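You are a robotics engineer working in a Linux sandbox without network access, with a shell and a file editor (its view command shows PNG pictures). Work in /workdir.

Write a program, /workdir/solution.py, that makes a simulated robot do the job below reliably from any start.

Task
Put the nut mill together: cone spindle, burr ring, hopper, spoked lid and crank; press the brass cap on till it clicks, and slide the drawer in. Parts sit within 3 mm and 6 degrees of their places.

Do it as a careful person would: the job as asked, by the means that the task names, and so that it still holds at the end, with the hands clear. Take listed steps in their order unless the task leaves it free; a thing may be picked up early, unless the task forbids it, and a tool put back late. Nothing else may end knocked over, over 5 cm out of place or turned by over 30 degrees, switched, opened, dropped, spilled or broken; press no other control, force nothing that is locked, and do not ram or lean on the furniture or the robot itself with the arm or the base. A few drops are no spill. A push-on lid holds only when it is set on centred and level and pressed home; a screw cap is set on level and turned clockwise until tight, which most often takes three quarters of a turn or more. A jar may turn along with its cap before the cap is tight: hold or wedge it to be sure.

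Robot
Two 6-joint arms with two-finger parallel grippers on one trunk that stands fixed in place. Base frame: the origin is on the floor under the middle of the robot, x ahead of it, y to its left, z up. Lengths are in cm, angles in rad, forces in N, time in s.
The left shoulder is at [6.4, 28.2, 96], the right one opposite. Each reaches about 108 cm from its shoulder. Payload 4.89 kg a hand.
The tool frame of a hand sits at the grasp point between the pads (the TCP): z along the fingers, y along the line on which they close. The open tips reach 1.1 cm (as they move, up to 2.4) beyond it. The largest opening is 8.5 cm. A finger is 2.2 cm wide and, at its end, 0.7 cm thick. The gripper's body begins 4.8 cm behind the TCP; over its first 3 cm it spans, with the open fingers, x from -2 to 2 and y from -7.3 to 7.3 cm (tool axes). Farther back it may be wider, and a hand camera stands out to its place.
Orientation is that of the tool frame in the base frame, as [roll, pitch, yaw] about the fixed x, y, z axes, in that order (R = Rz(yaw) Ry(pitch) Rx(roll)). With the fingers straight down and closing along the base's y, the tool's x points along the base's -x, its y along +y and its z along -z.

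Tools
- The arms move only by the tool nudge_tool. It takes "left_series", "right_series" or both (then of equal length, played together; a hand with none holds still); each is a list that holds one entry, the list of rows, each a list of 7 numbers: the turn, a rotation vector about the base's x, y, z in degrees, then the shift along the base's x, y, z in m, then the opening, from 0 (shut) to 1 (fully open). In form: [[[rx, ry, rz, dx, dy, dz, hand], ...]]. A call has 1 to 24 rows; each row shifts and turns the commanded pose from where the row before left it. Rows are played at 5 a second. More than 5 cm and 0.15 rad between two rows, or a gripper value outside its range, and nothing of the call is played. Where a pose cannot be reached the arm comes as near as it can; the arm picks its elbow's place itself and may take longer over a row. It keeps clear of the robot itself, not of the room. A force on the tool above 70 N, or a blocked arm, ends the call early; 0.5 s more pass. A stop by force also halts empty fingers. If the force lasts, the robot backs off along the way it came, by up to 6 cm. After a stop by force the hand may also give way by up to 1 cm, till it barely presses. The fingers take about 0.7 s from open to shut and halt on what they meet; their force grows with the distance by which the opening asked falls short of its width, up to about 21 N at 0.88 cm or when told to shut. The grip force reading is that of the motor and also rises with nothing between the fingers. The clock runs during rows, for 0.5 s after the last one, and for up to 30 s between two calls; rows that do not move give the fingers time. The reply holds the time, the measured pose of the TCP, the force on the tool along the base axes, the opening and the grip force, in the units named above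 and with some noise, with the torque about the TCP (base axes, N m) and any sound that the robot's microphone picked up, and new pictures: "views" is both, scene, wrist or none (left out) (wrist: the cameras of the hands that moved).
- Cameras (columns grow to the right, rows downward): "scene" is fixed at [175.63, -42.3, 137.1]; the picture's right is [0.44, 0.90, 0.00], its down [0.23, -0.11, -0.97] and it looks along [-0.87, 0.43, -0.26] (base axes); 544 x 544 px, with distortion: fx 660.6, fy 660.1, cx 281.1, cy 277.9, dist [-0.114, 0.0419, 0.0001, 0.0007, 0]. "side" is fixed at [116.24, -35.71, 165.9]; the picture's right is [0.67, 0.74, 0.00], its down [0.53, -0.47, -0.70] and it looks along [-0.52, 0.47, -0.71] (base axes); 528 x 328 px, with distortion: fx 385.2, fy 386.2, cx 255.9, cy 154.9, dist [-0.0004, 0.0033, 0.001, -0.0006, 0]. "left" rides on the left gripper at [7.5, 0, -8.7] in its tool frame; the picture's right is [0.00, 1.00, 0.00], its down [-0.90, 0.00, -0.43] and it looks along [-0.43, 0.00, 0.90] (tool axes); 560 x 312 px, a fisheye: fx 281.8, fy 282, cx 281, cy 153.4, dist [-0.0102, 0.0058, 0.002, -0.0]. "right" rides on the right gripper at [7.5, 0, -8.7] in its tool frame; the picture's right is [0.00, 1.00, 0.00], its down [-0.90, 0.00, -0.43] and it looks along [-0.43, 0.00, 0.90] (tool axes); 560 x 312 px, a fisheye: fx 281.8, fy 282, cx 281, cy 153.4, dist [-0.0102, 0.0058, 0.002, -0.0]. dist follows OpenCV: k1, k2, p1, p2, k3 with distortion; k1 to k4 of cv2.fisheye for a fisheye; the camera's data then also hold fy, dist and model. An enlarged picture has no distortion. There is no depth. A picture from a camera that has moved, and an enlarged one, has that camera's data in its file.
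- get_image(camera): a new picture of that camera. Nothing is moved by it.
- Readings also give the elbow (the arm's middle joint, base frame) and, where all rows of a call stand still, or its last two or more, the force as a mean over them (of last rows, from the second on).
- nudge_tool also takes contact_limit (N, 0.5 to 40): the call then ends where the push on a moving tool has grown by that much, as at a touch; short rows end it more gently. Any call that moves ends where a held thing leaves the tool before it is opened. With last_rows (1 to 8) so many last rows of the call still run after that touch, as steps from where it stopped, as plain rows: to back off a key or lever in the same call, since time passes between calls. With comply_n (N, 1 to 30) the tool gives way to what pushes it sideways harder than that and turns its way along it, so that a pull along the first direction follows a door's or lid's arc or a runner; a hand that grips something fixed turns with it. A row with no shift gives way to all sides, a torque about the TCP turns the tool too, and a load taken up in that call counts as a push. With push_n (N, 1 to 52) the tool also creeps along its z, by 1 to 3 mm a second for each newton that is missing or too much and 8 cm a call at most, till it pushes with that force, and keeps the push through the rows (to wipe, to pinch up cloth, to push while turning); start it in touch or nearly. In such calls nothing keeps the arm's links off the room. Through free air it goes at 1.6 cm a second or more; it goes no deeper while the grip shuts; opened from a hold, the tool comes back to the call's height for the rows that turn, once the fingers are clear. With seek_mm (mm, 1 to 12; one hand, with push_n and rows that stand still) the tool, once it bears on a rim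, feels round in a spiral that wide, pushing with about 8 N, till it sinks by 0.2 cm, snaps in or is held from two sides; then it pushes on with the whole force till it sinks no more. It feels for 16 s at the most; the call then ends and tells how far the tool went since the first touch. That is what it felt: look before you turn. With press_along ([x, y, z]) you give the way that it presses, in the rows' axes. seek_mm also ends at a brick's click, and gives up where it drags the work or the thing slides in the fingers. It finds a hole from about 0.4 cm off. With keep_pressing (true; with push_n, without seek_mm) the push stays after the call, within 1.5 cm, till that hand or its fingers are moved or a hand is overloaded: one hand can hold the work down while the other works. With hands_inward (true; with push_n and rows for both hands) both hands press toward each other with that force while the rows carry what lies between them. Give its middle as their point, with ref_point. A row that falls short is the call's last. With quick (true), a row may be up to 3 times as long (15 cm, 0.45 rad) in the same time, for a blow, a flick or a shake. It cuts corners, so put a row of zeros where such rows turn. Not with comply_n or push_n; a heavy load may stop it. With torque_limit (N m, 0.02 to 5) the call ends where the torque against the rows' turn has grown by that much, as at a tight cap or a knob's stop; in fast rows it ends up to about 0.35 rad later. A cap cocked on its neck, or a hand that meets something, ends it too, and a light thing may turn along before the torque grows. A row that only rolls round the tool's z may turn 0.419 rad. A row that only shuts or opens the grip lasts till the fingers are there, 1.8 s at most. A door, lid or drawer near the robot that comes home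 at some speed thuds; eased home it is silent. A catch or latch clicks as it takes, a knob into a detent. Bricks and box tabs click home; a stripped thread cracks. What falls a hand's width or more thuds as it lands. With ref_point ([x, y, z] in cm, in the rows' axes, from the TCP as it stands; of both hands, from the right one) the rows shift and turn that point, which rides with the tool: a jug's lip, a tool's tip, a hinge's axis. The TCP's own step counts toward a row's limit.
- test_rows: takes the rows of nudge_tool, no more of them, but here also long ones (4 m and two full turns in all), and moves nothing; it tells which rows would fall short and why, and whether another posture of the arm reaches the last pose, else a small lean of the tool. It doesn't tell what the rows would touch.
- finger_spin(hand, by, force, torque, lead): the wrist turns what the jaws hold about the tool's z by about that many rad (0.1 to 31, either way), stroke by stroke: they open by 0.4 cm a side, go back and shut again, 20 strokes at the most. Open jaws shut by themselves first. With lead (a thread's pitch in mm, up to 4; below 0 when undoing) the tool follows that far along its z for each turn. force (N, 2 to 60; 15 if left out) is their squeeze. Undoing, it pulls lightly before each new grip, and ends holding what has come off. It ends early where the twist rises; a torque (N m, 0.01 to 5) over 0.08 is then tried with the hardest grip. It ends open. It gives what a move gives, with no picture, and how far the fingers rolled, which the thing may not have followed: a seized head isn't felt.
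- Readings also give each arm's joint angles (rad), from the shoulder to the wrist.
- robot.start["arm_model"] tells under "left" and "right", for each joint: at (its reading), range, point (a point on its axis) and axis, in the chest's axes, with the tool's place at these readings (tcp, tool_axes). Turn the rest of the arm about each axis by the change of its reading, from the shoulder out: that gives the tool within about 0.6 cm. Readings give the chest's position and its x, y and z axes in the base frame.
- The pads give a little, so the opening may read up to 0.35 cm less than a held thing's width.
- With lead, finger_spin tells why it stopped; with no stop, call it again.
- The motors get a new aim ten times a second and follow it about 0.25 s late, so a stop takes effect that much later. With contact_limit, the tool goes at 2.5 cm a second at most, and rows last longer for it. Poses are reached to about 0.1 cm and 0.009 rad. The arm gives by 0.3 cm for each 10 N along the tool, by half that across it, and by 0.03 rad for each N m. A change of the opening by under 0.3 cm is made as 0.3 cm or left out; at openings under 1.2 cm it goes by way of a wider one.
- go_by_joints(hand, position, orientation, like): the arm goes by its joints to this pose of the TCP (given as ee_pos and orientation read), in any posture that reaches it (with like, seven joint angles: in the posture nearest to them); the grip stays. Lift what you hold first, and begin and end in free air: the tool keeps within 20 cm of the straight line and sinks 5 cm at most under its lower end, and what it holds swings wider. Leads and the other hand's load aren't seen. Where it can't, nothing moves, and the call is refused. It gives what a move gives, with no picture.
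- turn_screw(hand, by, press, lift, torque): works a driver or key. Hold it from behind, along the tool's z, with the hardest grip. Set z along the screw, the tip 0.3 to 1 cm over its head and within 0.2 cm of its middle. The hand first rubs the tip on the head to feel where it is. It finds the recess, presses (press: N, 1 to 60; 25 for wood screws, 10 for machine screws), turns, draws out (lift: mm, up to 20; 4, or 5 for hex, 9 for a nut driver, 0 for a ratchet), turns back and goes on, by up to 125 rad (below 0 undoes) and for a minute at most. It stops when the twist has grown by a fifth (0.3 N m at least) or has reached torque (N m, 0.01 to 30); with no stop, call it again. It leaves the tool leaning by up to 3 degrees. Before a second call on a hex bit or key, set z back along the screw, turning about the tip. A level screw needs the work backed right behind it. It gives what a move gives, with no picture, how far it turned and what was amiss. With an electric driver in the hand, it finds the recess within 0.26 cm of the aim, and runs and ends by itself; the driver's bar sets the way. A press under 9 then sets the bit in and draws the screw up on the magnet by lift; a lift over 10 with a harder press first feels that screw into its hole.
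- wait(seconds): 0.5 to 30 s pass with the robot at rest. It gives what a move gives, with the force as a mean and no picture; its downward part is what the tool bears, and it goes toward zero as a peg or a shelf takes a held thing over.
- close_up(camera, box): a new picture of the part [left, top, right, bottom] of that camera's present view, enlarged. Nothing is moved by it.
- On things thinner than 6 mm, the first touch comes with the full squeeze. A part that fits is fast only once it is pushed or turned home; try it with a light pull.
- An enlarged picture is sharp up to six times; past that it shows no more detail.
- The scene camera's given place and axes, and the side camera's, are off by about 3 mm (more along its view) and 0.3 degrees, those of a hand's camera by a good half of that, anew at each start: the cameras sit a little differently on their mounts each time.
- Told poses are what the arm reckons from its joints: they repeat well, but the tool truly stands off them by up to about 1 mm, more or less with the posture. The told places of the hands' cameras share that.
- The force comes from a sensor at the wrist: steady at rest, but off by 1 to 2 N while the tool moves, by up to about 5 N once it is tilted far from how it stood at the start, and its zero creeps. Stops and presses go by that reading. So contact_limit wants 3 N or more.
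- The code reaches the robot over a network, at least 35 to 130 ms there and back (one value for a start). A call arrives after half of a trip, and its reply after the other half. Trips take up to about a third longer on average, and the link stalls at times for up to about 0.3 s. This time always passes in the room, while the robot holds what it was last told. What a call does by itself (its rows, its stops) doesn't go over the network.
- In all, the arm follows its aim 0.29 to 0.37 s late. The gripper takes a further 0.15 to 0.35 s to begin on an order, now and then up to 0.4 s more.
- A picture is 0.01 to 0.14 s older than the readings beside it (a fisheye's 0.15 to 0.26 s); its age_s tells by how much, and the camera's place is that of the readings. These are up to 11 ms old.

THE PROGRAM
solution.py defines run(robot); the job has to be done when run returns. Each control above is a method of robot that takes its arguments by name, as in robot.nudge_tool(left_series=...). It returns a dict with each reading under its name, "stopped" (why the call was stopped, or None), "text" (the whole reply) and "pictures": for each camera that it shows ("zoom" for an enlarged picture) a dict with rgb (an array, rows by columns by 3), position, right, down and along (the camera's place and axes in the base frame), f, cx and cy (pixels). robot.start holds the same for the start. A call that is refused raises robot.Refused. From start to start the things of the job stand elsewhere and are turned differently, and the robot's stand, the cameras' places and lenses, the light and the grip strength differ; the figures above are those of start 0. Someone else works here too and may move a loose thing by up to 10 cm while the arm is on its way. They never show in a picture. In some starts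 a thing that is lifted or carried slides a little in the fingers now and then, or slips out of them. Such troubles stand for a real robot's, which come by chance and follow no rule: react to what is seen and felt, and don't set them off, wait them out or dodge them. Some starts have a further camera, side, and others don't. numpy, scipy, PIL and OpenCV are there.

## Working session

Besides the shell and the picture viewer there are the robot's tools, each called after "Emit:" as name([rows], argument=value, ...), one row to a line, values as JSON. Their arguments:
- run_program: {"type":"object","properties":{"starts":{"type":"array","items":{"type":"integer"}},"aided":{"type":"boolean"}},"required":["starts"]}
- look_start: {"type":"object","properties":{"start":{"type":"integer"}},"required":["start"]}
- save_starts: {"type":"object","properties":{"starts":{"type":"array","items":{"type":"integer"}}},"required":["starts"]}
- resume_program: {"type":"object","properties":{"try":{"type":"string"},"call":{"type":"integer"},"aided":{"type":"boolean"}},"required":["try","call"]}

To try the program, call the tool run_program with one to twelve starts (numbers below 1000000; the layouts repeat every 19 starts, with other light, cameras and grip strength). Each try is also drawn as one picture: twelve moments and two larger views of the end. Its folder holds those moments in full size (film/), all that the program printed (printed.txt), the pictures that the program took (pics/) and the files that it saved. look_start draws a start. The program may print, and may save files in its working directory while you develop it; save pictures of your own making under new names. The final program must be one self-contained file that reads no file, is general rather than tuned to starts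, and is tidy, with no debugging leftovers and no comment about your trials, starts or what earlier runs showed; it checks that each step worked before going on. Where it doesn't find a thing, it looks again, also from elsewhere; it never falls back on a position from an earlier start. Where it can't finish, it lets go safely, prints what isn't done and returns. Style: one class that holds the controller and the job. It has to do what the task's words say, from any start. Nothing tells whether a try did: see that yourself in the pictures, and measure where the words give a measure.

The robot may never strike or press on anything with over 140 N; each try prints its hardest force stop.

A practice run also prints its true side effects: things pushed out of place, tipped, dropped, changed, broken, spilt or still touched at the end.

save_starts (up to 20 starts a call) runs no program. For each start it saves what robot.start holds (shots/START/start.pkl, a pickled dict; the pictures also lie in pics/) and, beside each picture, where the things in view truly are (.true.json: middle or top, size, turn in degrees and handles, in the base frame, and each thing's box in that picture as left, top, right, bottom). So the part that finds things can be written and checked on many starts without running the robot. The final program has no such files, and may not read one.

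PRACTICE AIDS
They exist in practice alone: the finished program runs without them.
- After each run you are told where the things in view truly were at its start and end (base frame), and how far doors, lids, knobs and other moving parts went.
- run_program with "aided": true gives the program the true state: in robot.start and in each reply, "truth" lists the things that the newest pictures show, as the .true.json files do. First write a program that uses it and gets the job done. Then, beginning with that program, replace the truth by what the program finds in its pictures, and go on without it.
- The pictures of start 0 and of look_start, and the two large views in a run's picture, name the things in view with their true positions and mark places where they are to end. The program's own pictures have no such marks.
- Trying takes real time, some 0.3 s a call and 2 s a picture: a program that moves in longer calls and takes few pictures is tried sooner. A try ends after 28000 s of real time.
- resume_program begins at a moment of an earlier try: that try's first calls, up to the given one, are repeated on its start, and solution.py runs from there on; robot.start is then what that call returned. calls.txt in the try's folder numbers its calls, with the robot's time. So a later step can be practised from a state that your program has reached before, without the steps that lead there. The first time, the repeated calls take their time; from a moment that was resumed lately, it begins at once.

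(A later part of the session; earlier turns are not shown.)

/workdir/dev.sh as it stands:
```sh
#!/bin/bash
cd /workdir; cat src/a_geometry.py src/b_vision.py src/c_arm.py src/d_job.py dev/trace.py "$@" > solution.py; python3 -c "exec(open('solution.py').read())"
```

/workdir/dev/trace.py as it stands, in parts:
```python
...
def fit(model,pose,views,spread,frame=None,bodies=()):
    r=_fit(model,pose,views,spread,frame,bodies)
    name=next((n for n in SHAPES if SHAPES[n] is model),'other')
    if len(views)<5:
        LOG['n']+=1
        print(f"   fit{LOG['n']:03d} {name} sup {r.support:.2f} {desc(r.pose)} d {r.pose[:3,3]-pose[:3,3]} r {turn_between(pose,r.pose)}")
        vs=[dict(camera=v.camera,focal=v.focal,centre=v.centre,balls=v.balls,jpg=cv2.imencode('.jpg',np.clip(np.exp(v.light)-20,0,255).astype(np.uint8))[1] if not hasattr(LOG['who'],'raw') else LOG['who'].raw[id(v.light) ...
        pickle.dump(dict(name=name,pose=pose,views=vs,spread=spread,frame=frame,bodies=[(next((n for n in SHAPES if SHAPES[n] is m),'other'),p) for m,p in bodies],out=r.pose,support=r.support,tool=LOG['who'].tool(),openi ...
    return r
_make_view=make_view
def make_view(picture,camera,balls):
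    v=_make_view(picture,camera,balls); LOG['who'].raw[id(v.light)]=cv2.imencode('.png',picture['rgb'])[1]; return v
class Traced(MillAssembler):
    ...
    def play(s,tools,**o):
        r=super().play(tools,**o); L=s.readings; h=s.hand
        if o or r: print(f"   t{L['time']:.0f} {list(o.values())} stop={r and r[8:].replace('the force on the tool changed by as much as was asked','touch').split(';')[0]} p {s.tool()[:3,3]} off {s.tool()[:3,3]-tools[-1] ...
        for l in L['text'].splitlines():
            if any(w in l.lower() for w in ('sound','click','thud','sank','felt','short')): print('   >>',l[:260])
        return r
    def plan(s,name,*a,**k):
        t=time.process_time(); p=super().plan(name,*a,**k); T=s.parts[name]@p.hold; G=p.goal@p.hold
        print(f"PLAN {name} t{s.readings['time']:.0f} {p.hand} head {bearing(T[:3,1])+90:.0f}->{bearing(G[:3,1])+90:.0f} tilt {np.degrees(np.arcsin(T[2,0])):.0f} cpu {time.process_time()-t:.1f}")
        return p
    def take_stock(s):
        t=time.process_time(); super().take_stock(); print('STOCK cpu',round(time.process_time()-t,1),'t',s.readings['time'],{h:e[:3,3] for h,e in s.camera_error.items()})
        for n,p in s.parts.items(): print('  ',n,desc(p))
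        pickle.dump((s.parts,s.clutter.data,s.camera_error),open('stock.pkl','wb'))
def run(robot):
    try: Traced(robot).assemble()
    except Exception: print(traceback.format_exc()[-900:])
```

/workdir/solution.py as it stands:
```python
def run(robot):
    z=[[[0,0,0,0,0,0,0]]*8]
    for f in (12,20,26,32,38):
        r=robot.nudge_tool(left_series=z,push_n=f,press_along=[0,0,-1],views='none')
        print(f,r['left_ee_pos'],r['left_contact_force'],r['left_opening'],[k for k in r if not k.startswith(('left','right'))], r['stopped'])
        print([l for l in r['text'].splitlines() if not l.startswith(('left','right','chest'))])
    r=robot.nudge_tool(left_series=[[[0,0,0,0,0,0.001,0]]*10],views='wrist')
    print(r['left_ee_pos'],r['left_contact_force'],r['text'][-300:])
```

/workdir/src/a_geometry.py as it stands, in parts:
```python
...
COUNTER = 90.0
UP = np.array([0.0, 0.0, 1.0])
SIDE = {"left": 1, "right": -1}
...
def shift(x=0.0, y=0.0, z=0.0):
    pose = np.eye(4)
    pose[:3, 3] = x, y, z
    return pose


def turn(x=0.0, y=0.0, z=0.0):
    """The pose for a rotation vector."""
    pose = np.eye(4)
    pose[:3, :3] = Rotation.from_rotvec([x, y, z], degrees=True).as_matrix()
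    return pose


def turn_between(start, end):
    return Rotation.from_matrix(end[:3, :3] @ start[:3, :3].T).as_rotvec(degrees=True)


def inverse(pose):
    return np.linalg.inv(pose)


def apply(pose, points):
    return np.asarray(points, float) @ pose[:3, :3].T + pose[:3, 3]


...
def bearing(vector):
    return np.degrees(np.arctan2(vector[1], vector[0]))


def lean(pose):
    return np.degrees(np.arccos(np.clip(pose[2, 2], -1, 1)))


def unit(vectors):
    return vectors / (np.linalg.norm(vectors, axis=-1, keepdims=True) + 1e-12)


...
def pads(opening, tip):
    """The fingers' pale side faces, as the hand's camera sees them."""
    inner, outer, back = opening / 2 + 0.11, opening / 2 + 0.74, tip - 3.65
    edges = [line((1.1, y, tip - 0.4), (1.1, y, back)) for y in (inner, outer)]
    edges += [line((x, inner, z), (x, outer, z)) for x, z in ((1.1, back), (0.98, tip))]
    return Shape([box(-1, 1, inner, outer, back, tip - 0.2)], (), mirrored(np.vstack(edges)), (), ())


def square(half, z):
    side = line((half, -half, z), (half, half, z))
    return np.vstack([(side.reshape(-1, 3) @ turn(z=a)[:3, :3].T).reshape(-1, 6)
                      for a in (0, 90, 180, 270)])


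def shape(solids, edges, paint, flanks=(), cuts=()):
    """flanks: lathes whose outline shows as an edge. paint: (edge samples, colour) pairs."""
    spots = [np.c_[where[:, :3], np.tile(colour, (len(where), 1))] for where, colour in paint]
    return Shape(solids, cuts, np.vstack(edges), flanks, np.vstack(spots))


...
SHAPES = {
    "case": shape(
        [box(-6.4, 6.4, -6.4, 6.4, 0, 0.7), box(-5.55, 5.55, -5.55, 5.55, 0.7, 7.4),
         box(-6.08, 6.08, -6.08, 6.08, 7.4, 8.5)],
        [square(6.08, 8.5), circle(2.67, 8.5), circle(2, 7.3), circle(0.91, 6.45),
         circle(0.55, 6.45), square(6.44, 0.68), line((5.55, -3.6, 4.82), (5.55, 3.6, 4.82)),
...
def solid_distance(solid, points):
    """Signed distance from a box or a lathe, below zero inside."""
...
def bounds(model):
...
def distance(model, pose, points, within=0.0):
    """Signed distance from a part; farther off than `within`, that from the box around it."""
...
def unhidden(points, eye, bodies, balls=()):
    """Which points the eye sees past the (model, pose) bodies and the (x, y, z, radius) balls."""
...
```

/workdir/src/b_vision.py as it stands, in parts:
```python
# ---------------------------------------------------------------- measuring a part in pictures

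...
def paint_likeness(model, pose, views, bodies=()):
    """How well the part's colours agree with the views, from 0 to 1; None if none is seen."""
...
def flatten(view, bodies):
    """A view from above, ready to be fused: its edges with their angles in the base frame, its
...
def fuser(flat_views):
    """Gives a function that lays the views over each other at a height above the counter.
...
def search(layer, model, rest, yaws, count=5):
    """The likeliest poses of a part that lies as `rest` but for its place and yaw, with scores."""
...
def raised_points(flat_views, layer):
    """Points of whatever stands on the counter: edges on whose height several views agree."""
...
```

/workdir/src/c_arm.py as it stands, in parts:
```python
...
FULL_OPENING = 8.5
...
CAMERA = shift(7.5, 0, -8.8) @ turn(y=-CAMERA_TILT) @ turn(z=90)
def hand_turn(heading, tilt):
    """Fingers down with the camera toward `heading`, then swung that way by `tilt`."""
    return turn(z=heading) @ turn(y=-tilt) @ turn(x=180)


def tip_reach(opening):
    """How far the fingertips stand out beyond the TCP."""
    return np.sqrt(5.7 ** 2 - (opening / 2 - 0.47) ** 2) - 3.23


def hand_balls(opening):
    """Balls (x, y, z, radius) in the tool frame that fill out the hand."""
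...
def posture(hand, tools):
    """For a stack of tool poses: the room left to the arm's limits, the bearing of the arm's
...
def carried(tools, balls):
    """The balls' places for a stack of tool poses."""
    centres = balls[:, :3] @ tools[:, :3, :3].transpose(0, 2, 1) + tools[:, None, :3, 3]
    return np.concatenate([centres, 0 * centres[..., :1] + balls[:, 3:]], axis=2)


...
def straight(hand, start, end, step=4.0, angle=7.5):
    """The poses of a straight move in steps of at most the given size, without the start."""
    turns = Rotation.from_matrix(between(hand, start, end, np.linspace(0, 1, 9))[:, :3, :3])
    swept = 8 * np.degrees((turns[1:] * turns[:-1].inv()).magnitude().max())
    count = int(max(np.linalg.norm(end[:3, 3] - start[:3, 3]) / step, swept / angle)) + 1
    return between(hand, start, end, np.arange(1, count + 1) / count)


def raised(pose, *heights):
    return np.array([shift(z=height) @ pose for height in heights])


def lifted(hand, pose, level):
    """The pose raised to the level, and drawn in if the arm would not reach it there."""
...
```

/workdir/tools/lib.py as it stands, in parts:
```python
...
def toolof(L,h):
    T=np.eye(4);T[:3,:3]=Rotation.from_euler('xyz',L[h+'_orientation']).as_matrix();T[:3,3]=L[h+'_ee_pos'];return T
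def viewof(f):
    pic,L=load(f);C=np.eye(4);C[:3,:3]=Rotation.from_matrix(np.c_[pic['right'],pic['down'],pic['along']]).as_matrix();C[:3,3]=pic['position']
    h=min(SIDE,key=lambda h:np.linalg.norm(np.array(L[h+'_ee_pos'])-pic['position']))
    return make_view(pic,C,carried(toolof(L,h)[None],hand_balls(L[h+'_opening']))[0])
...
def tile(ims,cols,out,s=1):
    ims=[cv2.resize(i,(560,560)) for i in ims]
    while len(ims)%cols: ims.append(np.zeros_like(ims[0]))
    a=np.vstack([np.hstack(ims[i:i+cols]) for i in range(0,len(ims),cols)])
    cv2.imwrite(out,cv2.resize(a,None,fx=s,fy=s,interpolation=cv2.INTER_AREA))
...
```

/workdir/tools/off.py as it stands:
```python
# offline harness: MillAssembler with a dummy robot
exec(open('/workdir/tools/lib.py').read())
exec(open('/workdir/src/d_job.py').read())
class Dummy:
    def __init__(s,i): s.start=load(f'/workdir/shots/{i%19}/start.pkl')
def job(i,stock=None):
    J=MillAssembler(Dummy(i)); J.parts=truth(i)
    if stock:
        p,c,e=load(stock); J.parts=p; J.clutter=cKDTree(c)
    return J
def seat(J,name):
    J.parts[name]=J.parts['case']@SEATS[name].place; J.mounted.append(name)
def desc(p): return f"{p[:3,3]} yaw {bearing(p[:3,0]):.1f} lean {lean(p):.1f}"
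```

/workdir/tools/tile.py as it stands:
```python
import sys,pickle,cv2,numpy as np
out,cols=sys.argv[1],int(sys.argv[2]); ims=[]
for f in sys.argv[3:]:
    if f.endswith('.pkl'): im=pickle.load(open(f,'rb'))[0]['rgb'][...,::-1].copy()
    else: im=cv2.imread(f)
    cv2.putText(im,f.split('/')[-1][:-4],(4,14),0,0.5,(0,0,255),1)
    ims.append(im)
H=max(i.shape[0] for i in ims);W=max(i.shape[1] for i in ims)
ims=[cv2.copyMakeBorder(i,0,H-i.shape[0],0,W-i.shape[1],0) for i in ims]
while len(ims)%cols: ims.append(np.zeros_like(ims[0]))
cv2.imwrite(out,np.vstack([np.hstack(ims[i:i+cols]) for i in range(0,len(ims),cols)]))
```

```bash
cd /workdir && cp src/d_job.py src/d_job_v1.py.bak
cat > src/d_job.py <<'EOF'
# ---------------------------------------------------------------- the job

# width: of the part between the pads. opening: on the way in and out. spots: (bearing in the
# part's frame, ahead, aside) of the grip. height: of the pads' lowest corner. tilt: the best one.
Grip = namedtuple("Grip", "width opening spots height tilt")
# place: in the case's frame. way: out of the seat. depth: how far out it first touches.
# clear: how far out it is free to move sideways. guide: the part it is lined up on.
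Seat = namedtuple("Seat", "place yaws way depth clear guide")
Plan = namedtuple("Plan", "hand hold goal cost")

ROUND = range(0, 360, 15)
CENTRED = [(about, 0, 0) for about in ROUND]
GRIPS = {
    "case": Grip(3.5, 5.3, [(a, 0, s) for a in (90, 270) for s in (-4.35, 4.35)], 7.5, 0),
    "spindle": Grip(1.2, 3.6, CENTRED, 8.3, 25),
    "ring": Grip(5.15, 7.0, [(a, 0, 0) for a in ROUND if 40 < a % 180 < 140], 1.35, 35),
    "hopper": Grip(0.35, 2.2, [(a, 0, s) for a in ROUND for s in (-4.78, 4.78)], 4.45, 0),
    "lid": Grip(2.6, 4.4, CENTRED, 1.3, 25),
    "crank": Grip(2.4, 4.0, [(a, 0, 0) for a in ROUND if 40 < a < 320], 0.6, 25),
    "cap": Grip(2.1, 3.8, CENTRED, 0.25, 25),
    "drawer": Grip(7.2, 8.5, [(a, s * x, 0) for a, s in ((0, 1), (180, -1))
                              for x in (2.0, 2.8, 3.6)], 1.0, 25),
}
ASTRIDE_KNOB = Grip(3.2, 3.2, [(0, 8.4, 0), (180, -8.4, 0)], 1.2, 35)
TILTS = (-25, -12, 0, 12, 25, 35, 45, 60)

SEATS = {
    "spindle": Seat(shift(z=5.13), ROUND, UP, 1.35, 4.6, "case"),
    "ring": Seat(shift(z=7.3), (0, 180), UP, 1.2, 12.2, "case"),
    "hopper": Seat(shift(z=8.5), ROUND, UP, 1.2, 11.0, "ring"),
    "lid": Seat(shift(z=13.25), ROUND, UP, 5.15, 6.3, "spindle"),
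    "crank": Seat(shift(z=16.05), (0, 90, 180, 270), UP, 2.3, 3.4, "spindle"),
    "cap": Seat(shift(z=17.52), ROUND, UP, 0.8, 2.0, "spindle"),
    "drawer": Seat(shift(5.2, 0, 1.14), (0,), np.array([1.0, 0, 0]), 5.9, 6.4, "case"),
}
DRAWER_HOME = shift(0.33, 0, 1.0)
DRAWER_LANE = np.array([(x, y, z) for x in np.arange(7, 20.1, 1) for y in np.arange(-5, 5.1, 1)
                        for z in (1, 3) if x < 18.1 or z > 2 > abs(y)])

YAWS = {"case": range(0, 180, 5), "hopper": [0], "lid": [0], "drawer": range(0, 360, 4),
        "crank": range(0, 360, 4), "block": range(0, 90, 6), "ring": range(0, 180, 15), "cap": [0]}
SETBACKS_ALLOWED = 10


def hold_for(grip, spot, tilt):
    """The tool's pose in the part's frame."""
    about, ahead, aside = spot
    tip, turned = tip_reach(grip.width), hand_turn(0, tilt)
    bite = apply(turned, (-0.5 * np.clip(tilt / 25, -1, 1), 0, tip - 0.3))
    lowest = apply(turned, [(-1.1, 0, tip), (1.1, 0, tip)])[:, 2].min()
    return turn(z=about) @ shift(ahead - bite[0], aside, grip.height - lowest) @ turned


def overlap(body, others, gap=0.0):
    """Whether the (model, pose) body comes nearer than `gap` to one of the others."""
    return any(distance(*a, apply(b[1], b[0].edges[:, :3]), gap).min() < gap
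               for other in others for a, b in ((body, other), (other, body)))


class Setback(Exception):
    """A step went wrong and has to be tried again."""


class MillAssembler:
    def __init__(self, robot):
        self.robot = robot
        self.readings = dict(robot.start)
        self.heard = ""
        self.hand = "right"
        self.aim = self.tool()
        self.opening = FULL_OPENING
        self.camera_error = {}
        self.parts = {}
        self.clutter = cKDTree(np.zeros((1, 3)))
        self.mounted = []
        self.drawer_shut = False
        self.held = None
        self.in_hand = np.eye(4)
        self.taken_from = np.eye(4)

    # ------------------------------------------------------------ moving

    def tool(self):
        pose = shift(*self.readings[self.hand + "_ee_pos"])
        angles = self.readings[self.hand + "_orientation"]
        pose[:3, :3] = Rotation.from_euler("xyz", angles).as_matrix()
        return pose

    def finger_gap(self):
        return self.readings[self.hand + "_opening"]

    def play(self, tools, **options):
        """Leads the working hand through the poses. Returns why it was stopped, if it was."""
        for first in range(0, len(tools), 24):
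            rows = []
            for tool in tools[first:first + 24]:
                step = [*turn_between(self.aim, tool), *(tool[:3, 3] - self.aim[:3, 3]) / 100]
                rows.append([*map(float, step), self.opening / FULL_OPENING])
                self.aim = tool
            series = {self.hand + "_series": [rows]}
            reply = self.robot.nudge_tool(**series, views="none", **options)
            self.readings.update(reply)
            self.heard += str(reply.get("heard", ""))
            self.keep_track(tools[first:first + 24], reply["stopped"])
            if reply["stopped"]:
                return reply["stopped"]
        return None

    def keep_track(self, tools, stopped):
        """Draws the aim toward the measured pose. The arm comes to rest a little off each time,
        so one reading is only half believed."""
        now = self.tool()
        if stopped:
            self.aim = min(tools, key=lambda tool: np.linalg.norm(tool[:3, 3] - now[:3, 3]))
        off = now[:3, 3] - self.aim[:3, 3]
        share = 0.5 if np.linalg.norm(off) < 0.4 else 1.0
        place = self.aim[:3, 3] + share * off
        self.aim = turn(*share * turn_between(self.aim, now)) @ self.aim
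        self.aim[:3, 3] = place

    def move(self, goal, step=1.5):
        return self.play([*straight(self.hand, self.aim, goal, step), goal])

    def feel(self, goal, step=0.1, limit=4.0):
        """A slow move that ends at a touch."""
        return self.play(straight(self.hand, self.aim, goal, step), contact_limit=limit)

    def ease(self, goal, step=0.5):
        """A slow move on which nothing should be met."""
        stopped = self.feel(goal, step, limit=6.0)
        self.check_load()
        if stopped:
            raise Setback("the hand met something")

    def set_fingers(self, opening):
        self.opening = opening
        self.play([self.aim] * 4)

    def bodies(self, *without):
        return [(SHAPES[name], pose) for name, pose in self.parts.items() if name not in without]

    def risk(self, hand, tools, balls, bodies, margin=1.5):
        """For each tool pose, a cost for coming near things and limits; infinite past them."""
        room, _, arm = posture(hand, tools)
        fine, costs = room >= 0, np.full(len(tools), np.inf)
        balls = np.concatenate([carried(tools[fine], balls), arm[fine]], axis=1)
        centres, radii = balls[..., :3], balls[..., 3]
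        gaps = [distance(*body, centres, radii.ravel() + margin) for body in bodies]
        gaps = (np.array(gaps + [centres[..., 2] - COUNTER]) - radii).min(axis=2)
        loose = self.clutter.query(centres, distance_upper_bound=8)[0] - radii
        cost = (np.maximum(1 - gaps / margin, 0) ** 2).sum(axis=0)
        cost += 0.5 * (np.maximum(1 - loose / (margin + 0.5), 0) ** 2).sum(axis=1)
        cost += 2 * np.maximum(1 - room[fine] / 4, 0) ** 2
        costs[fine] = np.where(gaps.min(axis=0) < 0, np.inf, cost)
        return costs

    def travel(self, goal):
        """Rises, crosses over and comes down, on the lowest way that is clear of everything."""
        balls = hand_balls(self.finger_gap())
        if self.held:
            load = apply(self.in_hand, np.vstack([SHAPES[self.held].edges[::2, :3], (0, 0, 0)]))
            balls = np.vstack([balls, np.c_[load, np.zeros(len(load))]])
        hand, routes = self.hand, []
        middle = shift(58, 28 * SIDE[hand], 110) @ hand_turn(-80 * SIDE[hand], 15)
        for detour in ([], [middle]):
            for rise in (0, 3, 6, 10, 15, 20, 26):
                level = min(self.aim[2, 3], goal[2, 3]) + rise
                tops = [lifted(hand, pose, level) for pose in (self.aim, *detour, goal)]
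                stops = [self.aim, *tops, goal]
                route = np.concatenate([straight(hand, *leg, 3.0) for leg in zip(stops, stops[1:])])
                cost = np.minimum(self.risk(hand, route, balls, self.bodies(self.held), 2.5), 99)
                routes.append((cost.sum() + 0.1 * len(route), route))
                if not cost.any():
                    break
            cost, route = min(routes, key=lambda option: option[0])
            if cost < 10:
                break
        caution = {"contact_limit": 10.0} if cost > 50 else {}
        stopped = self.play([*route, goal, goal], **caution)
        self.check_load()
        if stopped:
            raise Setback("the arm was stopped on its way")

    def park(self):
        self.travel(shift(38, 48 * SIDE[self.hand], 124) @ hand_turn(180, 0))

    def use(self, hand):
        """Makes this the working hand, with the other one out of its way."""
        if hand != self.hand:
            self.park()
            self.hand = hand
            self.aim = self.tool()
            self.opening = min(self.finger_gap(), FULL_OPENING)

    # ------------------------------------------------------------ looking

    def picture(self, frame):
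        """An enlarged view of that box of the working hand's camera."""
        picture = self.robot.close_up(camera=self.hand, box=frame)["pictures"]["zoom"]
        told, tool = shift(*picture["position"]), self.tool()
        axes = np.c_[picture["right"], picture["down"], picture["along"]]
        told[:3, :3] = Rotation.from_matrix(axes).as_matrix()
        error = self.camera_error.get(self.hand, np.eye(4))
        balls = carried(tool[None], hand_balls(self.finger_gap()))[0]
        if self.held:
            self.parts[self.held] = tool @ self.in_hand
        return make_view(picture, tool @ error @ inverse(tool) @ told, balls)

    def zoom(self, points):
        """An enlarged view of the points, placed by a rough model of the fisheye."""
        lens = self.robot.start["pictures"][self.hand]
        size = np.array(lens["rgb"].shape[1::-1])
        local = apply(inverse(self.tool() @ CAMERA), points)
        angle = np.arctan2(np.linalg.norm(local[:, :2], axis=1), local[:, 2])
        pixels = [lens["cx"], lens["cy"]] + lens["f"] * angle[:, None] * unit(local[:, :2])
        low, high = np.clip([pixels.min(axis=0), pixels.max(axis=0)], 0, size)
        half = np.clip(0.5 * (high - low).max() + 12, 47, size.min() / 2)
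        middle = np.clip((low + high) / 2, half, size - half)
        return self.picture([int(round(v)) for v in (*(middle - half), *(middle + half))])

    def view_of(self, name):
        return self.zoom(apply(self.parts[name], SHAPES[name].edges[:, :3]))

    def calibrate(self):
        """Finds how far the camera is off its told place, from how it sees the fingers."""
        errors = []
        for opening in (2.0, 3.0, 4.2):
            self.set_fingers(opening)
            model, tool = pads(self.finger_gap(), tip_reach(self.finger_gap())), self.tool()
            view = self.zoom(apply(tool, model.edges[:, :3]))._replace(balls=np.zeros((0, 4)))
            found = fit(model, tool, [view], (0.18, 0.18, 0.18, 0, 0, 0))
            errors.append((inverse(found.pose) @ tool)[:3, 3] * (found.support > 0.5))
        self.camera_error[self.hand] = shift(*np.median(errors, axis=0))

    def survey(self):
        """Overlapping views from above, with one hand after the other."""
        views = []
        for hand in sorted(SIDE, key=lambda hand: hand == self.hand):
            self.use(hand)
            places = (42, 26, 10) if hand == "left" else (-28, -12, 4)
            for x, heading, tilt in ((52, 60, 25.5), (67, 60, 25.5), (82, 55, 25.5), (94, 30, 35)):
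                places = places[::-1]
                for y in places:
                    turned = hand_turn(-SIDE[hand] * heading, tilt)
                    tool = shift(x, y, COUNTER + 40) @ turned @ shift(*-CAMERA[:3, 3])
                    if posture(hand, tool[None])[0][0] > 0:
                        self.travel(tool)
                        if hand not in self.camera_error:
                            self.calibrate()
                        if self.opening < FULL_OPENING:
                            self.set_fingers(FULL_OPENING)
                        views.append(self.picture([128, 0, 434, 306]))
        return views

    def take_stock(self):
        """Finds the case, the loose parts and whatever else stands on the counter."""
        views = self.survey()

        def refined(name, pose):
            near = sorted(views, key=lambda v: np.linalg.norm(v.camera[:3, 3] - pose[:3, 3]))
            return fit(SHAPES[name], pose, near[:5], (0.2, 0.2, 0, 0, 0, 3)).pose

        if not self.mounted:
            layer = fuser([flatten(view, []) for view in views])
            pose = search(layer, SHAPES["case"], np.eye(4), YAWS["case"], 1)[0][1]
            self.parts["case"] = refined("case", pose)
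        self.parts = {name: self.parts[name] for name in ("case", *self.mounted)}
        flat_views = [flatten(view, self.bodies()) for view in views]
        layer = fuser(flat_views)
        for name in YAWS:
            if name not in self.parts:
                for _, pose in search(layer, SHAPES[name], np.eye(4), YAWS[name]):
                    if not overlap((SHAPES[name], pose), self.bodies()):
                        self.parts[name] = refined(name, pose)
                        break
        if "block" in self.parts:
            self.parts.setdefault("spindle", self.parts["block"] @ shift(z=0.5))
        points = raised_points(flat_views, layer)
        for model, pose in self.bodies():
            points = points[solid_distance(bounds(model), apply(inverse(pose), points)) > 1.5]
        columns = np.vstack([points - drop * UP for drop in range(13)])
        self.clutter = cKDTree(np.unique(np.round(columns[columns[:, 2] > COUNTER] * 2), axis=0) / 2)

    def vantage(self, eyes, point):
        """Takes a hand's camera to the handiest of the places, with the point in its view."""
        options = []
        tools = np.array([shift(*eye) @ hand_turn(heading, tilt) @ shift(*-CAMERA[:3, 3])
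                          for eye in eyes for heading in ROUND for tilt in (0, 25, 45, 60)])
        seen = unit(np.array([apply(inverse(tool @ CAMERA), point) for tool in tools]))
        off = np.hypot(seen[:, 0] / 0.5, (seen[:, 1] + 0.1) / 0.25)
        tools, off = tools[off < 1], off[off < 1]
        for hand in SIDE:
            cost = self.risk(hand, tools, hand_balls(FULL_OPENING), self.bodies(), 2.5)
            cost += 0.3 * off ** 2 + 0.5 * (hand != self.hand)
            options.append((cost.min(), hand, tools[cost.argmin()]))
        cost, hand, tool = min(options, key=lambda option: option[0])
        if np.isinf(cost):
            raise Setback("there is no place to look from")
        self.use(hand)
        self.travel(tool)

    def measure(self, name, view, spread, frame=None):
        """Fits a part to the view, starting from where it is thought to be."""
        pose = self.parts[name]
        frame = shift(*pose[:3, 3]) if frame is None else frame
        found = fit(SHAPES[name], pose, [view], spread, frame, self.bodies(name))
        if found.support < 0.55:
            raise Setback(f"the {name} is not where it was")
        return found.pose

    def sight_mill(self, name, view, spread, frame=None):
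        """Measures a part of the mill. The rest of it is taken to be off by as much."""
        pose = self.measure(name, view, spread, frame)
        motion = pose @ inverse(self.parts[name])
        if name != "case":
            point = (pose if frame is None else frame)[:3, 3]
            motion = shift(*apply(motion, point) - point)
        self.parts.update({part: motion @ self.parts[part] for part in ("case", *self.mounted)})
        self.parts[name] = pose

    def sight_case(self):
        view = self.view_of("case")
        self.sight_mill("case", view, (0.25, 0.25, 0.1, 0, 0, 1.5))
        return view

    def find_front(self):
        """The case looks the same both ways round from above; its label tells the front."""
        self.vantage(apply(self.parts["case"], [(x, y, 24) for x in (-16, 16) for y in (-5, 0, 5)]),
                     apply(self.parts["case"], (0, 0, 6)))
        view = self.sight_case()
        self.parts["case"] = max((self.parts["case"] @ turn(z=yaw) for yaw in (0, 180)),
                                 key=lambda pose: paint_likeness(SHAPES["case"], pose, [view]))

    # ------------------------------------------------------------ handling

    def plan(self, name, grip, goals, way_in=lambda tool: [tool]):
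        """The hand, the hold and the goal with the least risk, both here and at the goal.
        way_in gives the poses that lead to a pose of the tool at the goal."""
        pose, others = self.parts[name], self.bodies(name)
        shut = hand_balls(grip.width + 0.4)
        both = np.vstack([shut, hand_balls(grip.opening)])
        holds = np.array([hold_for(grip, spot, tilt) for spot in grip.spots for tilt in TILTS])
        liking = np.tile(((np.array(TILTS) - grip.tilt) / 22) ** 2, len(grip.spots))
        ends = np.concatenate([goal @ holds for goal in goals])
        _, first, same = np.unique(np.round(ends * 50), True, True, axis=0)

        def worst(hand, ways, balls, bodies):
            return self.risk(hand, np.concatenate(ways), balls, bodies).reshape(len(ways), -1).max(1)

        options = []
        for hand in SIDE:
            here = worst(hand, [raised(tool, 0, 3, 7) for tool in pose @ holds], both, self.bodies())
            there = worst(hand, [way_in(tool) for tool in ends[first]], shut, others)
            there += worst(hand, [raised(tool, 0, 3, 7) for tool in ends[first]], both, others)
            cost = there[same].reshape(len(goals), -1) + here + liking + 0.3 * (hand != self.hand)
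            goal, hold = np.unravel_index(cost.argmin(), cost.shape)
            options.append(Plan(hand, holds[hold], goals[goal], cost.min()))
        return min(options, key=lambda plan: plan.cost)

    def reach(self, name, grip, plan):
        """Looks closely at the part and comes down around it."""
        if np.isinf(plan.cost):
            raise Setback(f"no hand can take the {name} to its place")
        self.use(plan.hand)
        self.set_fingers(grip.opening)
        self.travel(shift(z=7) @ self.parts[name] @ plan.hold)
        self.parts[name] = self.measure(name, self.view_of(name), (0.3, 0.3, 0.05, 0, 0, 3))
        for height in (3, 1.5, 0):
            self.ease(shift(z=height) @ self.parts[name] @ plan.hold)

    def grasp(self, name, plan):
        grip = GRIPS[name]
        self.reach(name, grip, plan)
        self.set_fingers(0.0)
        if abs(self.finger_gap() - grip.width) > min(0.5, 0.7 * grip.width):
            self.set_fingers(grip.opening)
            raise Setback(f"the fingers missed the {name}")
        self.held, self.taken_from = name, self.parts[name]
        self.in_hand = inverse(self.tool()) @ self.taken_from

    def check_load(self):
        if self.held and self.finger_gap() < 0.12:
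            name, self.held = self.held, None
            del self.parts[name]
            raise Setback(f"the {name} slipped out of the fingers")

    def measure_load(self):
        """The part may have shifted in the fingers."""
        self.check_load()
        self.parts[self.held] = self.tool() @ self.in_hand
        bite = self.tool() @ shift(z=tip_reach(self.finger_gap()) - 0.8)
        pose = self.measure(self.held, self.view_of(self.held), (0.2, 0.06, 0.2, 1, 3, 1.5), bite)
        self.in_hand = inverse(self.tool()) @ pose

    def let_go(self):
        name, self.held = self.held, None
        self.parts[name] = self.tool() @ self.in_hand
        self.set_fingers(GRIPS[name].opening)
        self.ease(shift(z=7) @ self.aim)

    def insert(self, goal, out, slack=0.35):
        """Eases the load to the goal, against the direction `out`. Where it catches, it is drawn
        back, measured again and tried a little to one side. Returns whether it got there."""
        across = unit(np.cross(out, (0.1, 1, 0)))
        offsets = [radius * apply(turn(*out * angle), across)
                   for radius in (0.09, 0.18) for angle in (0, 120, 240, 60, 180, 300)]
        for offset in [0 * out, 0 * out, *offsets]:
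            tool = shift(*offset) @ goal @ inverse(self.in_hand)
            self.move(shift(*out * ((self.aim - tool)[:3, 3] @ out)) @ tool, 0.2)
            self.feel(shift(*out * -0.25) @ tool)
            self.check_load()
            if (self.tool() - tool)[:3, 3] @ out < slack:
                return True
            self.move(shift(*out * 0.4) @ self.aim, 0.2)
            self.measure_load()
        return False

    def put_back(self):
        """Sets the load down where it was taken from."""
        self.travel(shift(z=4) @ self.taken_from @ inverse(self.in_hand))
        if not self.insert(self.taken_from, UP):
            self.feel(shift(z=-4) @ self.aim)
        self.let_go()

    # ------------------------------------------------------------ the steps

    def lane_gap(self, case):
        """The room around the drawer's way into a case that stands there."""
        lane = apply(case, DRAWER_LANE)
        gaps = [distance(SHAPES[name], self.parts[name], lane, 9).min()
                for name in self.parts if name == "block"]
        return min(gaps + [self.clutter.query(lane)[0].min()])

    def clear_lane(self):
        """Drags the case to a stand nearby from which the drawer has a free way in."""
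        case = self.parts["case"]
        rim = np.vstack([square(6.4, 0.7), square(6.1, 4), square(6.1, 8)])[:, :3]

        def gap(pose):
            points = apply(pose, rim)
            gaps = [distance(*body, points, 3).min() for body in self.bodies("case")]
            return min(gaps + [self.clutter.query(points)[0].min()])

        changes = sorted(((x, y, yaw) for x in range(-6, 7) for y in range(-6, 7)
                          for yaw in range(-90, 91, 5)),
                         key=lambda c: np.hypot(c[0], c[1]) + abs(c[2]) / 8 + 0.3 * c[0])
        room, options = min(gap(case) - 0.2, 1.5), []
        for x, y, yaw in changes:
            way = [shift(t * x, t * y) @ case @ turn(z=t * yaw) for t in (1, 0.75, 0.5, 0.25)]
            if self.lane_gap(way[0]) > 1.5 and all(gap(pose) > room for pose in way):
                options.append(self.plan("case", GRIPS["case"], way[:1]))
                if len(options) == 12:
                    break
        if not options:
            raise Setback("there is no room to slide the drawer in")
        plan = min(options, key=lambda option: option.cost)
        self.grasp("case", plan)
        self.play(straight(self.hand, self.aim, plan.goal @ inverse(self.in_hand), 0.3, 1.5))
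        self.let_go()
        self.sight_mill("case", self.view_of("case"), (0.5, 0.5, 0.1, 0, 0, 5))

    def lookout(self, name, tool, back):
        """The tool's pose at the seat, drawn out and back to see past its load."""
        seat = SEATS[name]
        out = seat.clear * self.parts["case"][:3, :3] @ seat.way + 3 * (1 - seat.way[2]) * UP
        return shift(*(out - back * np.cross(UP, tool[:3, 1]) * seat.way[2])) @ tool

    def best_lookout(self, name, tool):
        guide, balls = SEATS[name].guide, hand_balls(self.finger_gap())
        marks = apply(self.parts[guide], SHAPES[guide].edges[:, :3])
        marks = marks[marks[:, 2] > marks[:, 2].max() - 2.5]
        options = []
        for back in range(2, 11):
            stand = self.lookout(name, tool, back)
            load, fingers = (SHAPES[name], stand @ self.in_hand), carried(stand[None], balls[:-7])[0]
            eye = (stand @ CAMERA)[:3, 3]
            seen = [unhidden(marks + 0.5 * way, eye, [load], fingers) for way in np.eye(3) - 0.5]
            cost = self.risk(self.hand, stand[None], balls, self.bodies(name))[0]
            options.append((cost + 0.1 * back - 3 * np.mean(seen), back, stand))
        return min(options)[2]

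    def way_in(self, name, tool):
        seat = SEATS[name]
        out = self.parts["case"][:3, :3] @ seat.way
        tools = [shift(*out * d) @ tool for d in np.linspace(0, seat.clear, 4)]
        return tools + [self.lookout(name, tool, 6)]

    def goals(self, name):
        """The poses in which the part is seated. The crank keeps out of the drawer's way."""
        seat, base = SEATS[name], self.parts["case"].copy()
        if seat.guide == "spindle":
            top = apply(self.parts["spindle"], (0, 0, 12.8))
            base = shift(*top[:2], base[2, 3]) @ turn(z=bearing(self.parts["spindle"][:3, 0]))
        elif seat.guide == "ring":
            base[:2, 3] = apply(self.parts["ring"], (0, 0, 2.4))[:2]
        goals = [base @ seat.place @ turn(z=yaw) for yaw in seat.yaws]
        return [g for g in goals if name != "crank" or g[:3, 0] @ self.parts["case"][:3, 0] < 0.6]

    def sight_seat(self, name):
        guide = SEATS[name].guide
        if guide == "spindle":
            top = self.parts["spindle"] @ shift(z=12.4)
            view = self.zoom(apply(top, square(1, 1)[:, :3] * [1, 1, 0.5]))
            for spread in (0.2, 0.06):
                top = self.parts["spindle"] @ shift(z=12.4)
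                self.sight_mill("spindle", view, (spread, spread, 0.03, 0.3, 0.3, 90 * spread), top)
        else:
            self.sight_case()
            if guide == "ring":
                self.sight_mill("ring", self.view_of("ring"), (0.06, 0.06, 0.02, 0, 0, 1))

    def mount(self, name):
        seat = SEATS[name]
        plan = self.plan(name, GRIPS[name], self.goals(name), lambda tool: self.way_in(name, tool))
        self.grasp(name, plan)
        self.move(shift(z=3) @ self.aim, 0.8)
        self.measure_load()
        self.travel(self.best_lookout(name, plan.goal @ inverse(self.in_hand)))
        self.measure_load()
        self.sight_seat(name)
        goal = min(self.goals(name), key=lambda goal: np.linalg.norm(turn_between(goal, plan.goal)))
        out = self.parts["case"][:3, :3] @ seat.way
        self.heard = ""
        for height in (seat.clear, seat.depth + 0.7, seat.depth + 0.4):
            self.ease(shift(*out * height) @ goal @ inverse(self.in_hand))
        if not self.insert(goal, out, 2.0 if name == "drawer" else 0.35):
            self.feel(shift(*out * seat.clear) @ goal @ inverse(self.in_hand), 0.5, 10)
            raise Setback(f"the {name} does not go in")
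        if name == "cap":
            self.press_cap()
        self.let_go()
        self.mounted.append(name)
        self.check_seat(name)

    def press_cap(self):
        for force in (10, 15, 22, 30):
            if "snap" in self.heard or "click" in self.heard:
                break
            self.play([self.aim] * 8, push_n=force, press_along=[0, 0, -1])
        self.move(shift(z=0.25) @ self.aim, 0.1)

    def check_seat(self, name):
        self.sight_case()
        self.parts[name] = self.measure(name, self.view_of(name), (0.15, 0.15, 0.12, 1.5, 1.5, 2))
        print("SEAT", name, (inverse(self.parts["case"] @ SEATS[name].place) @ self.parts[name])[:3, 3], lean(self.parts[name]))

    def shut_drawer(self):
        """Pushes on the drawer's front, with a fingertip on either side of its knob."""
        home = self.parts["case"] @ DRAWER_HOME
        plan = self.plan("drawer", ASTRIDE_KNOB, [home @ shift(x=-1.3)])
        self.reach("drawer", ASTRIDE_KNOB, plan)
        out = self.parts["case"][:3, 0]
        left = (self.parts["drawer"] - home)[:3, 3] @ out
        self.feel(shift(*out * -(left + 2.2)) @ self.aim, 0.12, 6)
        self.parts["drawer"] = home
        self.move(shift(*out * 1.5) @ self.aim, 0.5)
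        self.ease(shift(z=7) @ self.aim)
        self.sight_case()
        pose = self.measure("drawer", self.view_of("drawer"), (0.4, 0.05, 0.02, 0, 0, 0.5), home)
        self.parts["drawer"] = pose
        print("SEAT drawer home", (inverse(self.parts["case"] @ DRAWER_HOME) @ pose)[:3, 3])
        self.drawer_shut = True

    def recover(self):
        if self.held:
            self.put_back()
        else:
            self.feel(shift(z=5) @ self.aim, 0.5, 10)

    def work(self):
        """Takes stock and does the steps that are left."""
        self.take_stock()
        if not self.mounted:
            self.find_front()
            if self.lane_gap(self.parts["case"]) < 0.7:
                self.clear_lane()
        for name in SEATS:
            if name not in self.mounted:
                if name not in self.parts:
                    raise Setback(f"the {name} is not to be seen")
                self.mount(name)
        self.shut_drawer()

    def assemble(self):
        for _ in range(SETBACKS_ALLOWED):
            try:
                self.recover()
                self.work()
                break
            except Setback as setback:
                print(f"Setback: {setback}.")
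        self.park()


def run(robot):
    MillAssembler(robot).assemble()
EOF
python3 - <<'EOF'
s=open('/workdir/dev/trace.py').read()
a=s.index("        for l in L['text'].splitlines():"); b=s.index("        return r\n    def plan")
s=s[:a]+"        if s.heard!=h0: print('   >> heard',s.heard)\n"+s[b:]
s=s.replace("r=super().play(tools,**o);","h0=s.heard; r=super().play(tools,**o);")
s=s.replace("if o or r: print","if r or 'push_n' in o: print")
s=s.replace("cpu {time.process_time()-t:.1f}\")","cost {p.cost:.1f}\")")
s=s.replace("    def take_stock(s):","""    def survey(s):
        vs=super().survey(); s.ns=getattr(s,'ns',0)+1
        pickle.dump([dict(camera=v.camera,focal=v.focal,centre=v.centre,balls=v.balls,jpg=s.raw[id(v.light)]) for v in vs],open(f'survey{s.ns}.pkl','wb')); return vs
    def take_stock(s):""")
s=s.replace("open('stock.pkl','wb')","open(f'stock{s.ns}.pkl','wb')")
s=s.replace("""def run(robot):
    try: Traced(robot).assemble()
    except Exception: print(traceback.format_exc()[-900:])""","""SETBACKS_ALLOWED=3
import builtins
FULL=open('log.txt','w'); BRIEF=[]
def print(*a):
    l=' '.join(map(str,a)); FULL.write(l+'\\n'); FULL.flush()
    if l.startswith(('Setback','Not done','Traceback','!')): builtins.print(f"t{LOG['who'].readings['time']:.0f}",l)
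def run(robot):
    try: Traced(robot).assemble()
    except Exception: print('Traceback '+traceback.format_exc()[-900:])""")
open('/workdir/dev/trace.py','w').write(s)
EOF
./dev.sh; rm -f log.txt
cat > /tmp/t1.py <<'EOF'
exec(open('/workdir/tools/off.py').read())
for i in range(19):
    J=job(i); t=time.time(); out=f"{i} lane {J.lane_gap(J.parts['case']):.1f} "
    for name in SEATS:
        p=J.plan(name,GRIPS[name],J.goals(name),lambda tool:J.way_in(name,tool))
        T=J.parts[name]@p.hold; G=p.goal@p.hold
        out+=f"{name[:3]} {p.hand[0]}{np.degrees(np.arcsin(T[2,0])):.0f}/{p.cost:.1f} "
        J.parts[name]=p.goal; J.mounted.append(name)
    p=J.plan('drawer',ASTRIDE_KNOB,[J.parts['case']@DRAWER_HOME@shift(x=-1.3)]);T=J.parts[name]@p.hold
    print(out,f"push {p.hand[0]}{np.degrees(np.arcsin(T[2,0])):.0f}/{p.cost:.1f}")
EOF
python3 /tmp/t1.py
```

```text
0 lane -0.8 spi l25/1.1 rin r35/2.2 hop r25/3.0 lid r25/1.2 cra r35/1.8 cap l35/3.1 dra l25/4.2  push l35/1.8
1 lane 11.8 spi l25/1.1 rin r35/2.0 hop l25/3.3 lid r35/1.4 cra l25/1.9 cap l25/3.0 dra l-12/4.1  push r35/1.3
2 lane 15.1 spi l25/1.1 rin r35/2.0 hop r25/3.0 lid r25/1.2 cra l25/2.0 cap l25/3.0 dra l-12/4.1  push l35/1.6
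3 lane -0.8 spi l25/1.1 rin l35/2.3 hop l25/3.3 lid l25/1.5 cra l25/2.0 cap l25/3.0 dra l25/4.2  push l35/1.9
4 lane 12.6 spi r35/1.0 rin r35/2.0 hop r-25/3.0 lid r25/1.2 cra l25/1.9 cap l25/3.0 dra l-12/4.1  push r35/1.3
5 lane 14.1 spi r35/1.0 rin r35/2.0 hop r25/3.0 lid r25/1.2 cra l25/1.9 cap r25/2.7 dra l-12/4.6  push r35/1.3
6 lane 11.9 spi l25/1.1 rin r45/2.2 hop r25/3.0 lid r25/1.2 cra l25/2.0 cap l-25/inf dra l-12/4.1  push r35/1.3
7 lane 10.4 spi l25/1.1 rin r35/2.0 hop l25/3.3 lid r35/1.4 cra l12/2.4 cap l25/3.0 dra r-12/3.9  push r35/1.3
8 lane 10.2 spi r35/1.0 rin r35/2.0 hop r25/3.0 lid r25/1.2 cra r25/1.7 cap r25/2.7 dra l-25/inf  push l-25/inf
9 lane 11.7 spi r25/0.8 rin r35/2.0 hop r-25/3.0 lid r25/1.2 cra r25/1.7 cap r25/2.7 dra r-12/3.8  push r35/1.3
10 lane 9.2 spi r35/1.0 rin r35/2.0 hop r-25/3.0 lid r25/1.2 cra l25/1.9 cap r35/2.8 dra r-12/3.8  push r35/1.3
11 lane 7.2 spi r25/0.8 rin r35/2.1 hop r-25/3.0 lid r25/1.2 cra r25/1.7 cap r25/2.8 dra l-12/4.6  push l35/1.6
12 lane 19.1 spi r35/1.0 rin r35/2.0 hop r25/3.0 lid r25/1.2 cra l25/1.9 cap l25/3.0 dra l25/4.2  push l35/1.6
13 lane 12.2 spi r25/0.8 rin r35/2.0 hop r-25/3.0 lid r25/1.2 cra r25/1.6 cap r25/2.7 dra r25/4.4  push r35/1.3
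14 lane 16.6 spi r35/1.0 rin r35/2.0 hop r-25/3.0 lid r25/1.2 cra l25/2.0 cap l25/3.0 dra r-12/3.8  push r35/1.3
15 lane -0.8 spi r25/0.8 rin r35/2.0 hop r25/3.0 lid r25/1.2 cra r25/1.6 cap r25/2.7 dra l-12/4.2  push l35/1.6
16 lane 13.1 spi l25/1.1 rin l35/2.3 hop l25/3.3 lid l25/1.5 cra l25/1.9 cap l25/3.0 dra l-12/4.1  push r35/1.3
17 lane -0.8 spi l25/1.1 rin l35/2.3 hop l-25/3.3 lid r35/1.4 cra l25/1.9 cap l25/3.0 dra l25/4.2  push l35/1.9
18 lane 15.8 spi r25/0.8 rin r35/2.0 hop r-25/3.0 lid r25/1.2 cra r25/1.6 cap r35/2.9 dra r-12/3.8  push l35/1.6
```

```bash
cd /workdir && cat > /tmp/t2.py <<'EOF'
exec(open('/workdir/tools/off.py').read())
for i in (6,8):
    J=job(i)
    for n,p in J.parts.items(): print(i,n,desc(p))
J=job(6)
for name in SEATS:
    p=J.plan(name,GRIPS[name],J.goals(name),lambda tool:J.way_in(name,tool))
    if name=='cap': break
    J.parts[name]=p.goal; J.mounted.append(name)
print(desc(J.parts['crank']))
g=GRIPS['cap'];both=np.vstack([hand_balls(g.width+.4),hand_balls(g.opening)])
for hand in SIDE:
  for tilt in TILTS:
    T=np.array([J.parts['cap']@hold_for(g,s,tilt) for s in g.spots])
    room=posture(hand,T)[0]; r=J.risk(hand,T,both,J.bodies())
    print(hand,tilt,' '.join('  .' if ro<0 else ' xx' if np.isinf(x) else f'{x:3.0f}' for ro,x in zip(room,r)))
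EOF
python3 /tmp/t2.py; python3 tools/tile.py /tmp/o.png 2 $(ls shots/6/pics/*side.png shots/6/pics/*scene.png shots/8/pics/*side.png shots/8/pics/*scene.png 2>/dev/null)
```

```text
6 case [82.5  4.7 90. ] yaw -179.0 lean 0.0
6 spindle [83.7 23.7 90.5] yaw -76.0 lean 0.0
6 ring [70.3 -4.  90. ] yaw -41.0 lean 0.0
6 hopper [ 87.9 -16.2  90. ] yaw 84.0 lean 0.0
6 lid [ 73.5 -19.3  90. ] yaw -147.0 lean 0.0
6 crank [78.51 45.34 90.  ] yaw -93.0 lean 0.0
6 drawer [70.18 26.   90.  ] yaw -67.0 lean 0.0
6 cap [93.   6.9 90. ] yaw 21.0 lean 0.0
6 block [83.7 23.7 90. ] yaw -76.0 lean 0.0
8 case [75.7 -3.6 90. ] yaw 3.0 lean 0.0
8 spindle [80.5 15.8 90.5] yaw -61.0 lean 0.0
8 ring [61.8 -1.5 90. ] yaw 48.0 lean 0.0
8 hopper [ 77.8 -21.8  90. ] yaw -17.0 lean 0.0
8 lid [ 64.1 -18.4  90. ] yaw 170.0 lean 0.0
8 crank [69.36 21.94 90.  ] yaw 124.0 lean 0.0
8 drawer [64.36 10.97 90.  ] yaw 7.0 lean 0.0
8 cap [59.7 34.4 90. ] yaw -179.0 lean 0.0
8 block [80.5 15.8 90. ] yaw -61.0 lean 0.0
[ 82.5    4.7  106.05] yaw 61.0 lean 0.0
left -25   .   .   .   .   .  xx  xx  xx  xx  xx  xx  xx  xx  xx   .   .   .   .   .   .   .   .   .   .
left -12   .   .   .   .   .   .   .  xx  xx  xx  xx  xx   .   .   .   .   .   .   .   .   .   .   .   .
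left 0   .   .   .   .   .   .   .   .   .   .   .   .   .   .   .   .   .   .   .   .   .   .   .   .
left 12   .   .   .   .   .   .   .   .   .   .   .   .   .   .   .   .   .   .   .  xx  xx  xx   .  xx
left 25  xx  xx   .   .   .   .   .   .   .   .   .   .   .   .   .   .   .  xx  xx  xx  xx  xx   .  xx
left 35  xx  xx   .   .   .   .   .   .   .   .   .   .   .   .   .   .   .  xx  xx  xx  xx  xx   .  xx
left 45  xx  xx  xx   .   .   .   .   .   .   .   .   .   .   .   .   .   .  xx  xx  xx  xx  xx   .  xx
left 60  xx  xx  xx   .   .   .   .   .   .   .   .   .   .   .   .   .   .   .  xx  xx  xx   .   .  xx
right -25   .   .   .   .   .   .   .   .   .   .   .   .  xx  xx   .   .   .   .   .   .   .   .   .   .
right -12   .   .   .   .   .   .   .   .   .   .   .   .   .   .   .   .   .   .   .   .   .   .   .   .
right 0   .   .   .   .   .   .   .   .   .   .   .   .   .   .   .   .   .   .   .   .   .   .   .   .
right 12   .   .   .   .   .   .   .   .   .   .   .   .   .   .   .   .   .   .   .   .   .   .   .   .
right 25   .  xx   .   .   .   .   .   .   .   .   .   .   .   .   .   .   .   .   .   .   .   .   .   .
right 35   .  xx  xx  xx   .   .   .   .   .   .   .   .   .   .   .   .   .   .   .   .   .   .  xx  xx
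right 45   .  xx  xx  xx  xx   .   .   .   .   .   .   .   .   .   .   .   .   .   .   .   .   .  xx  xx
right 60   .  xx  xx  xx  xx   .   .   .   .   .   .   .   .   .   .   .   .   .   .   .   .  xx  xx  xx
```

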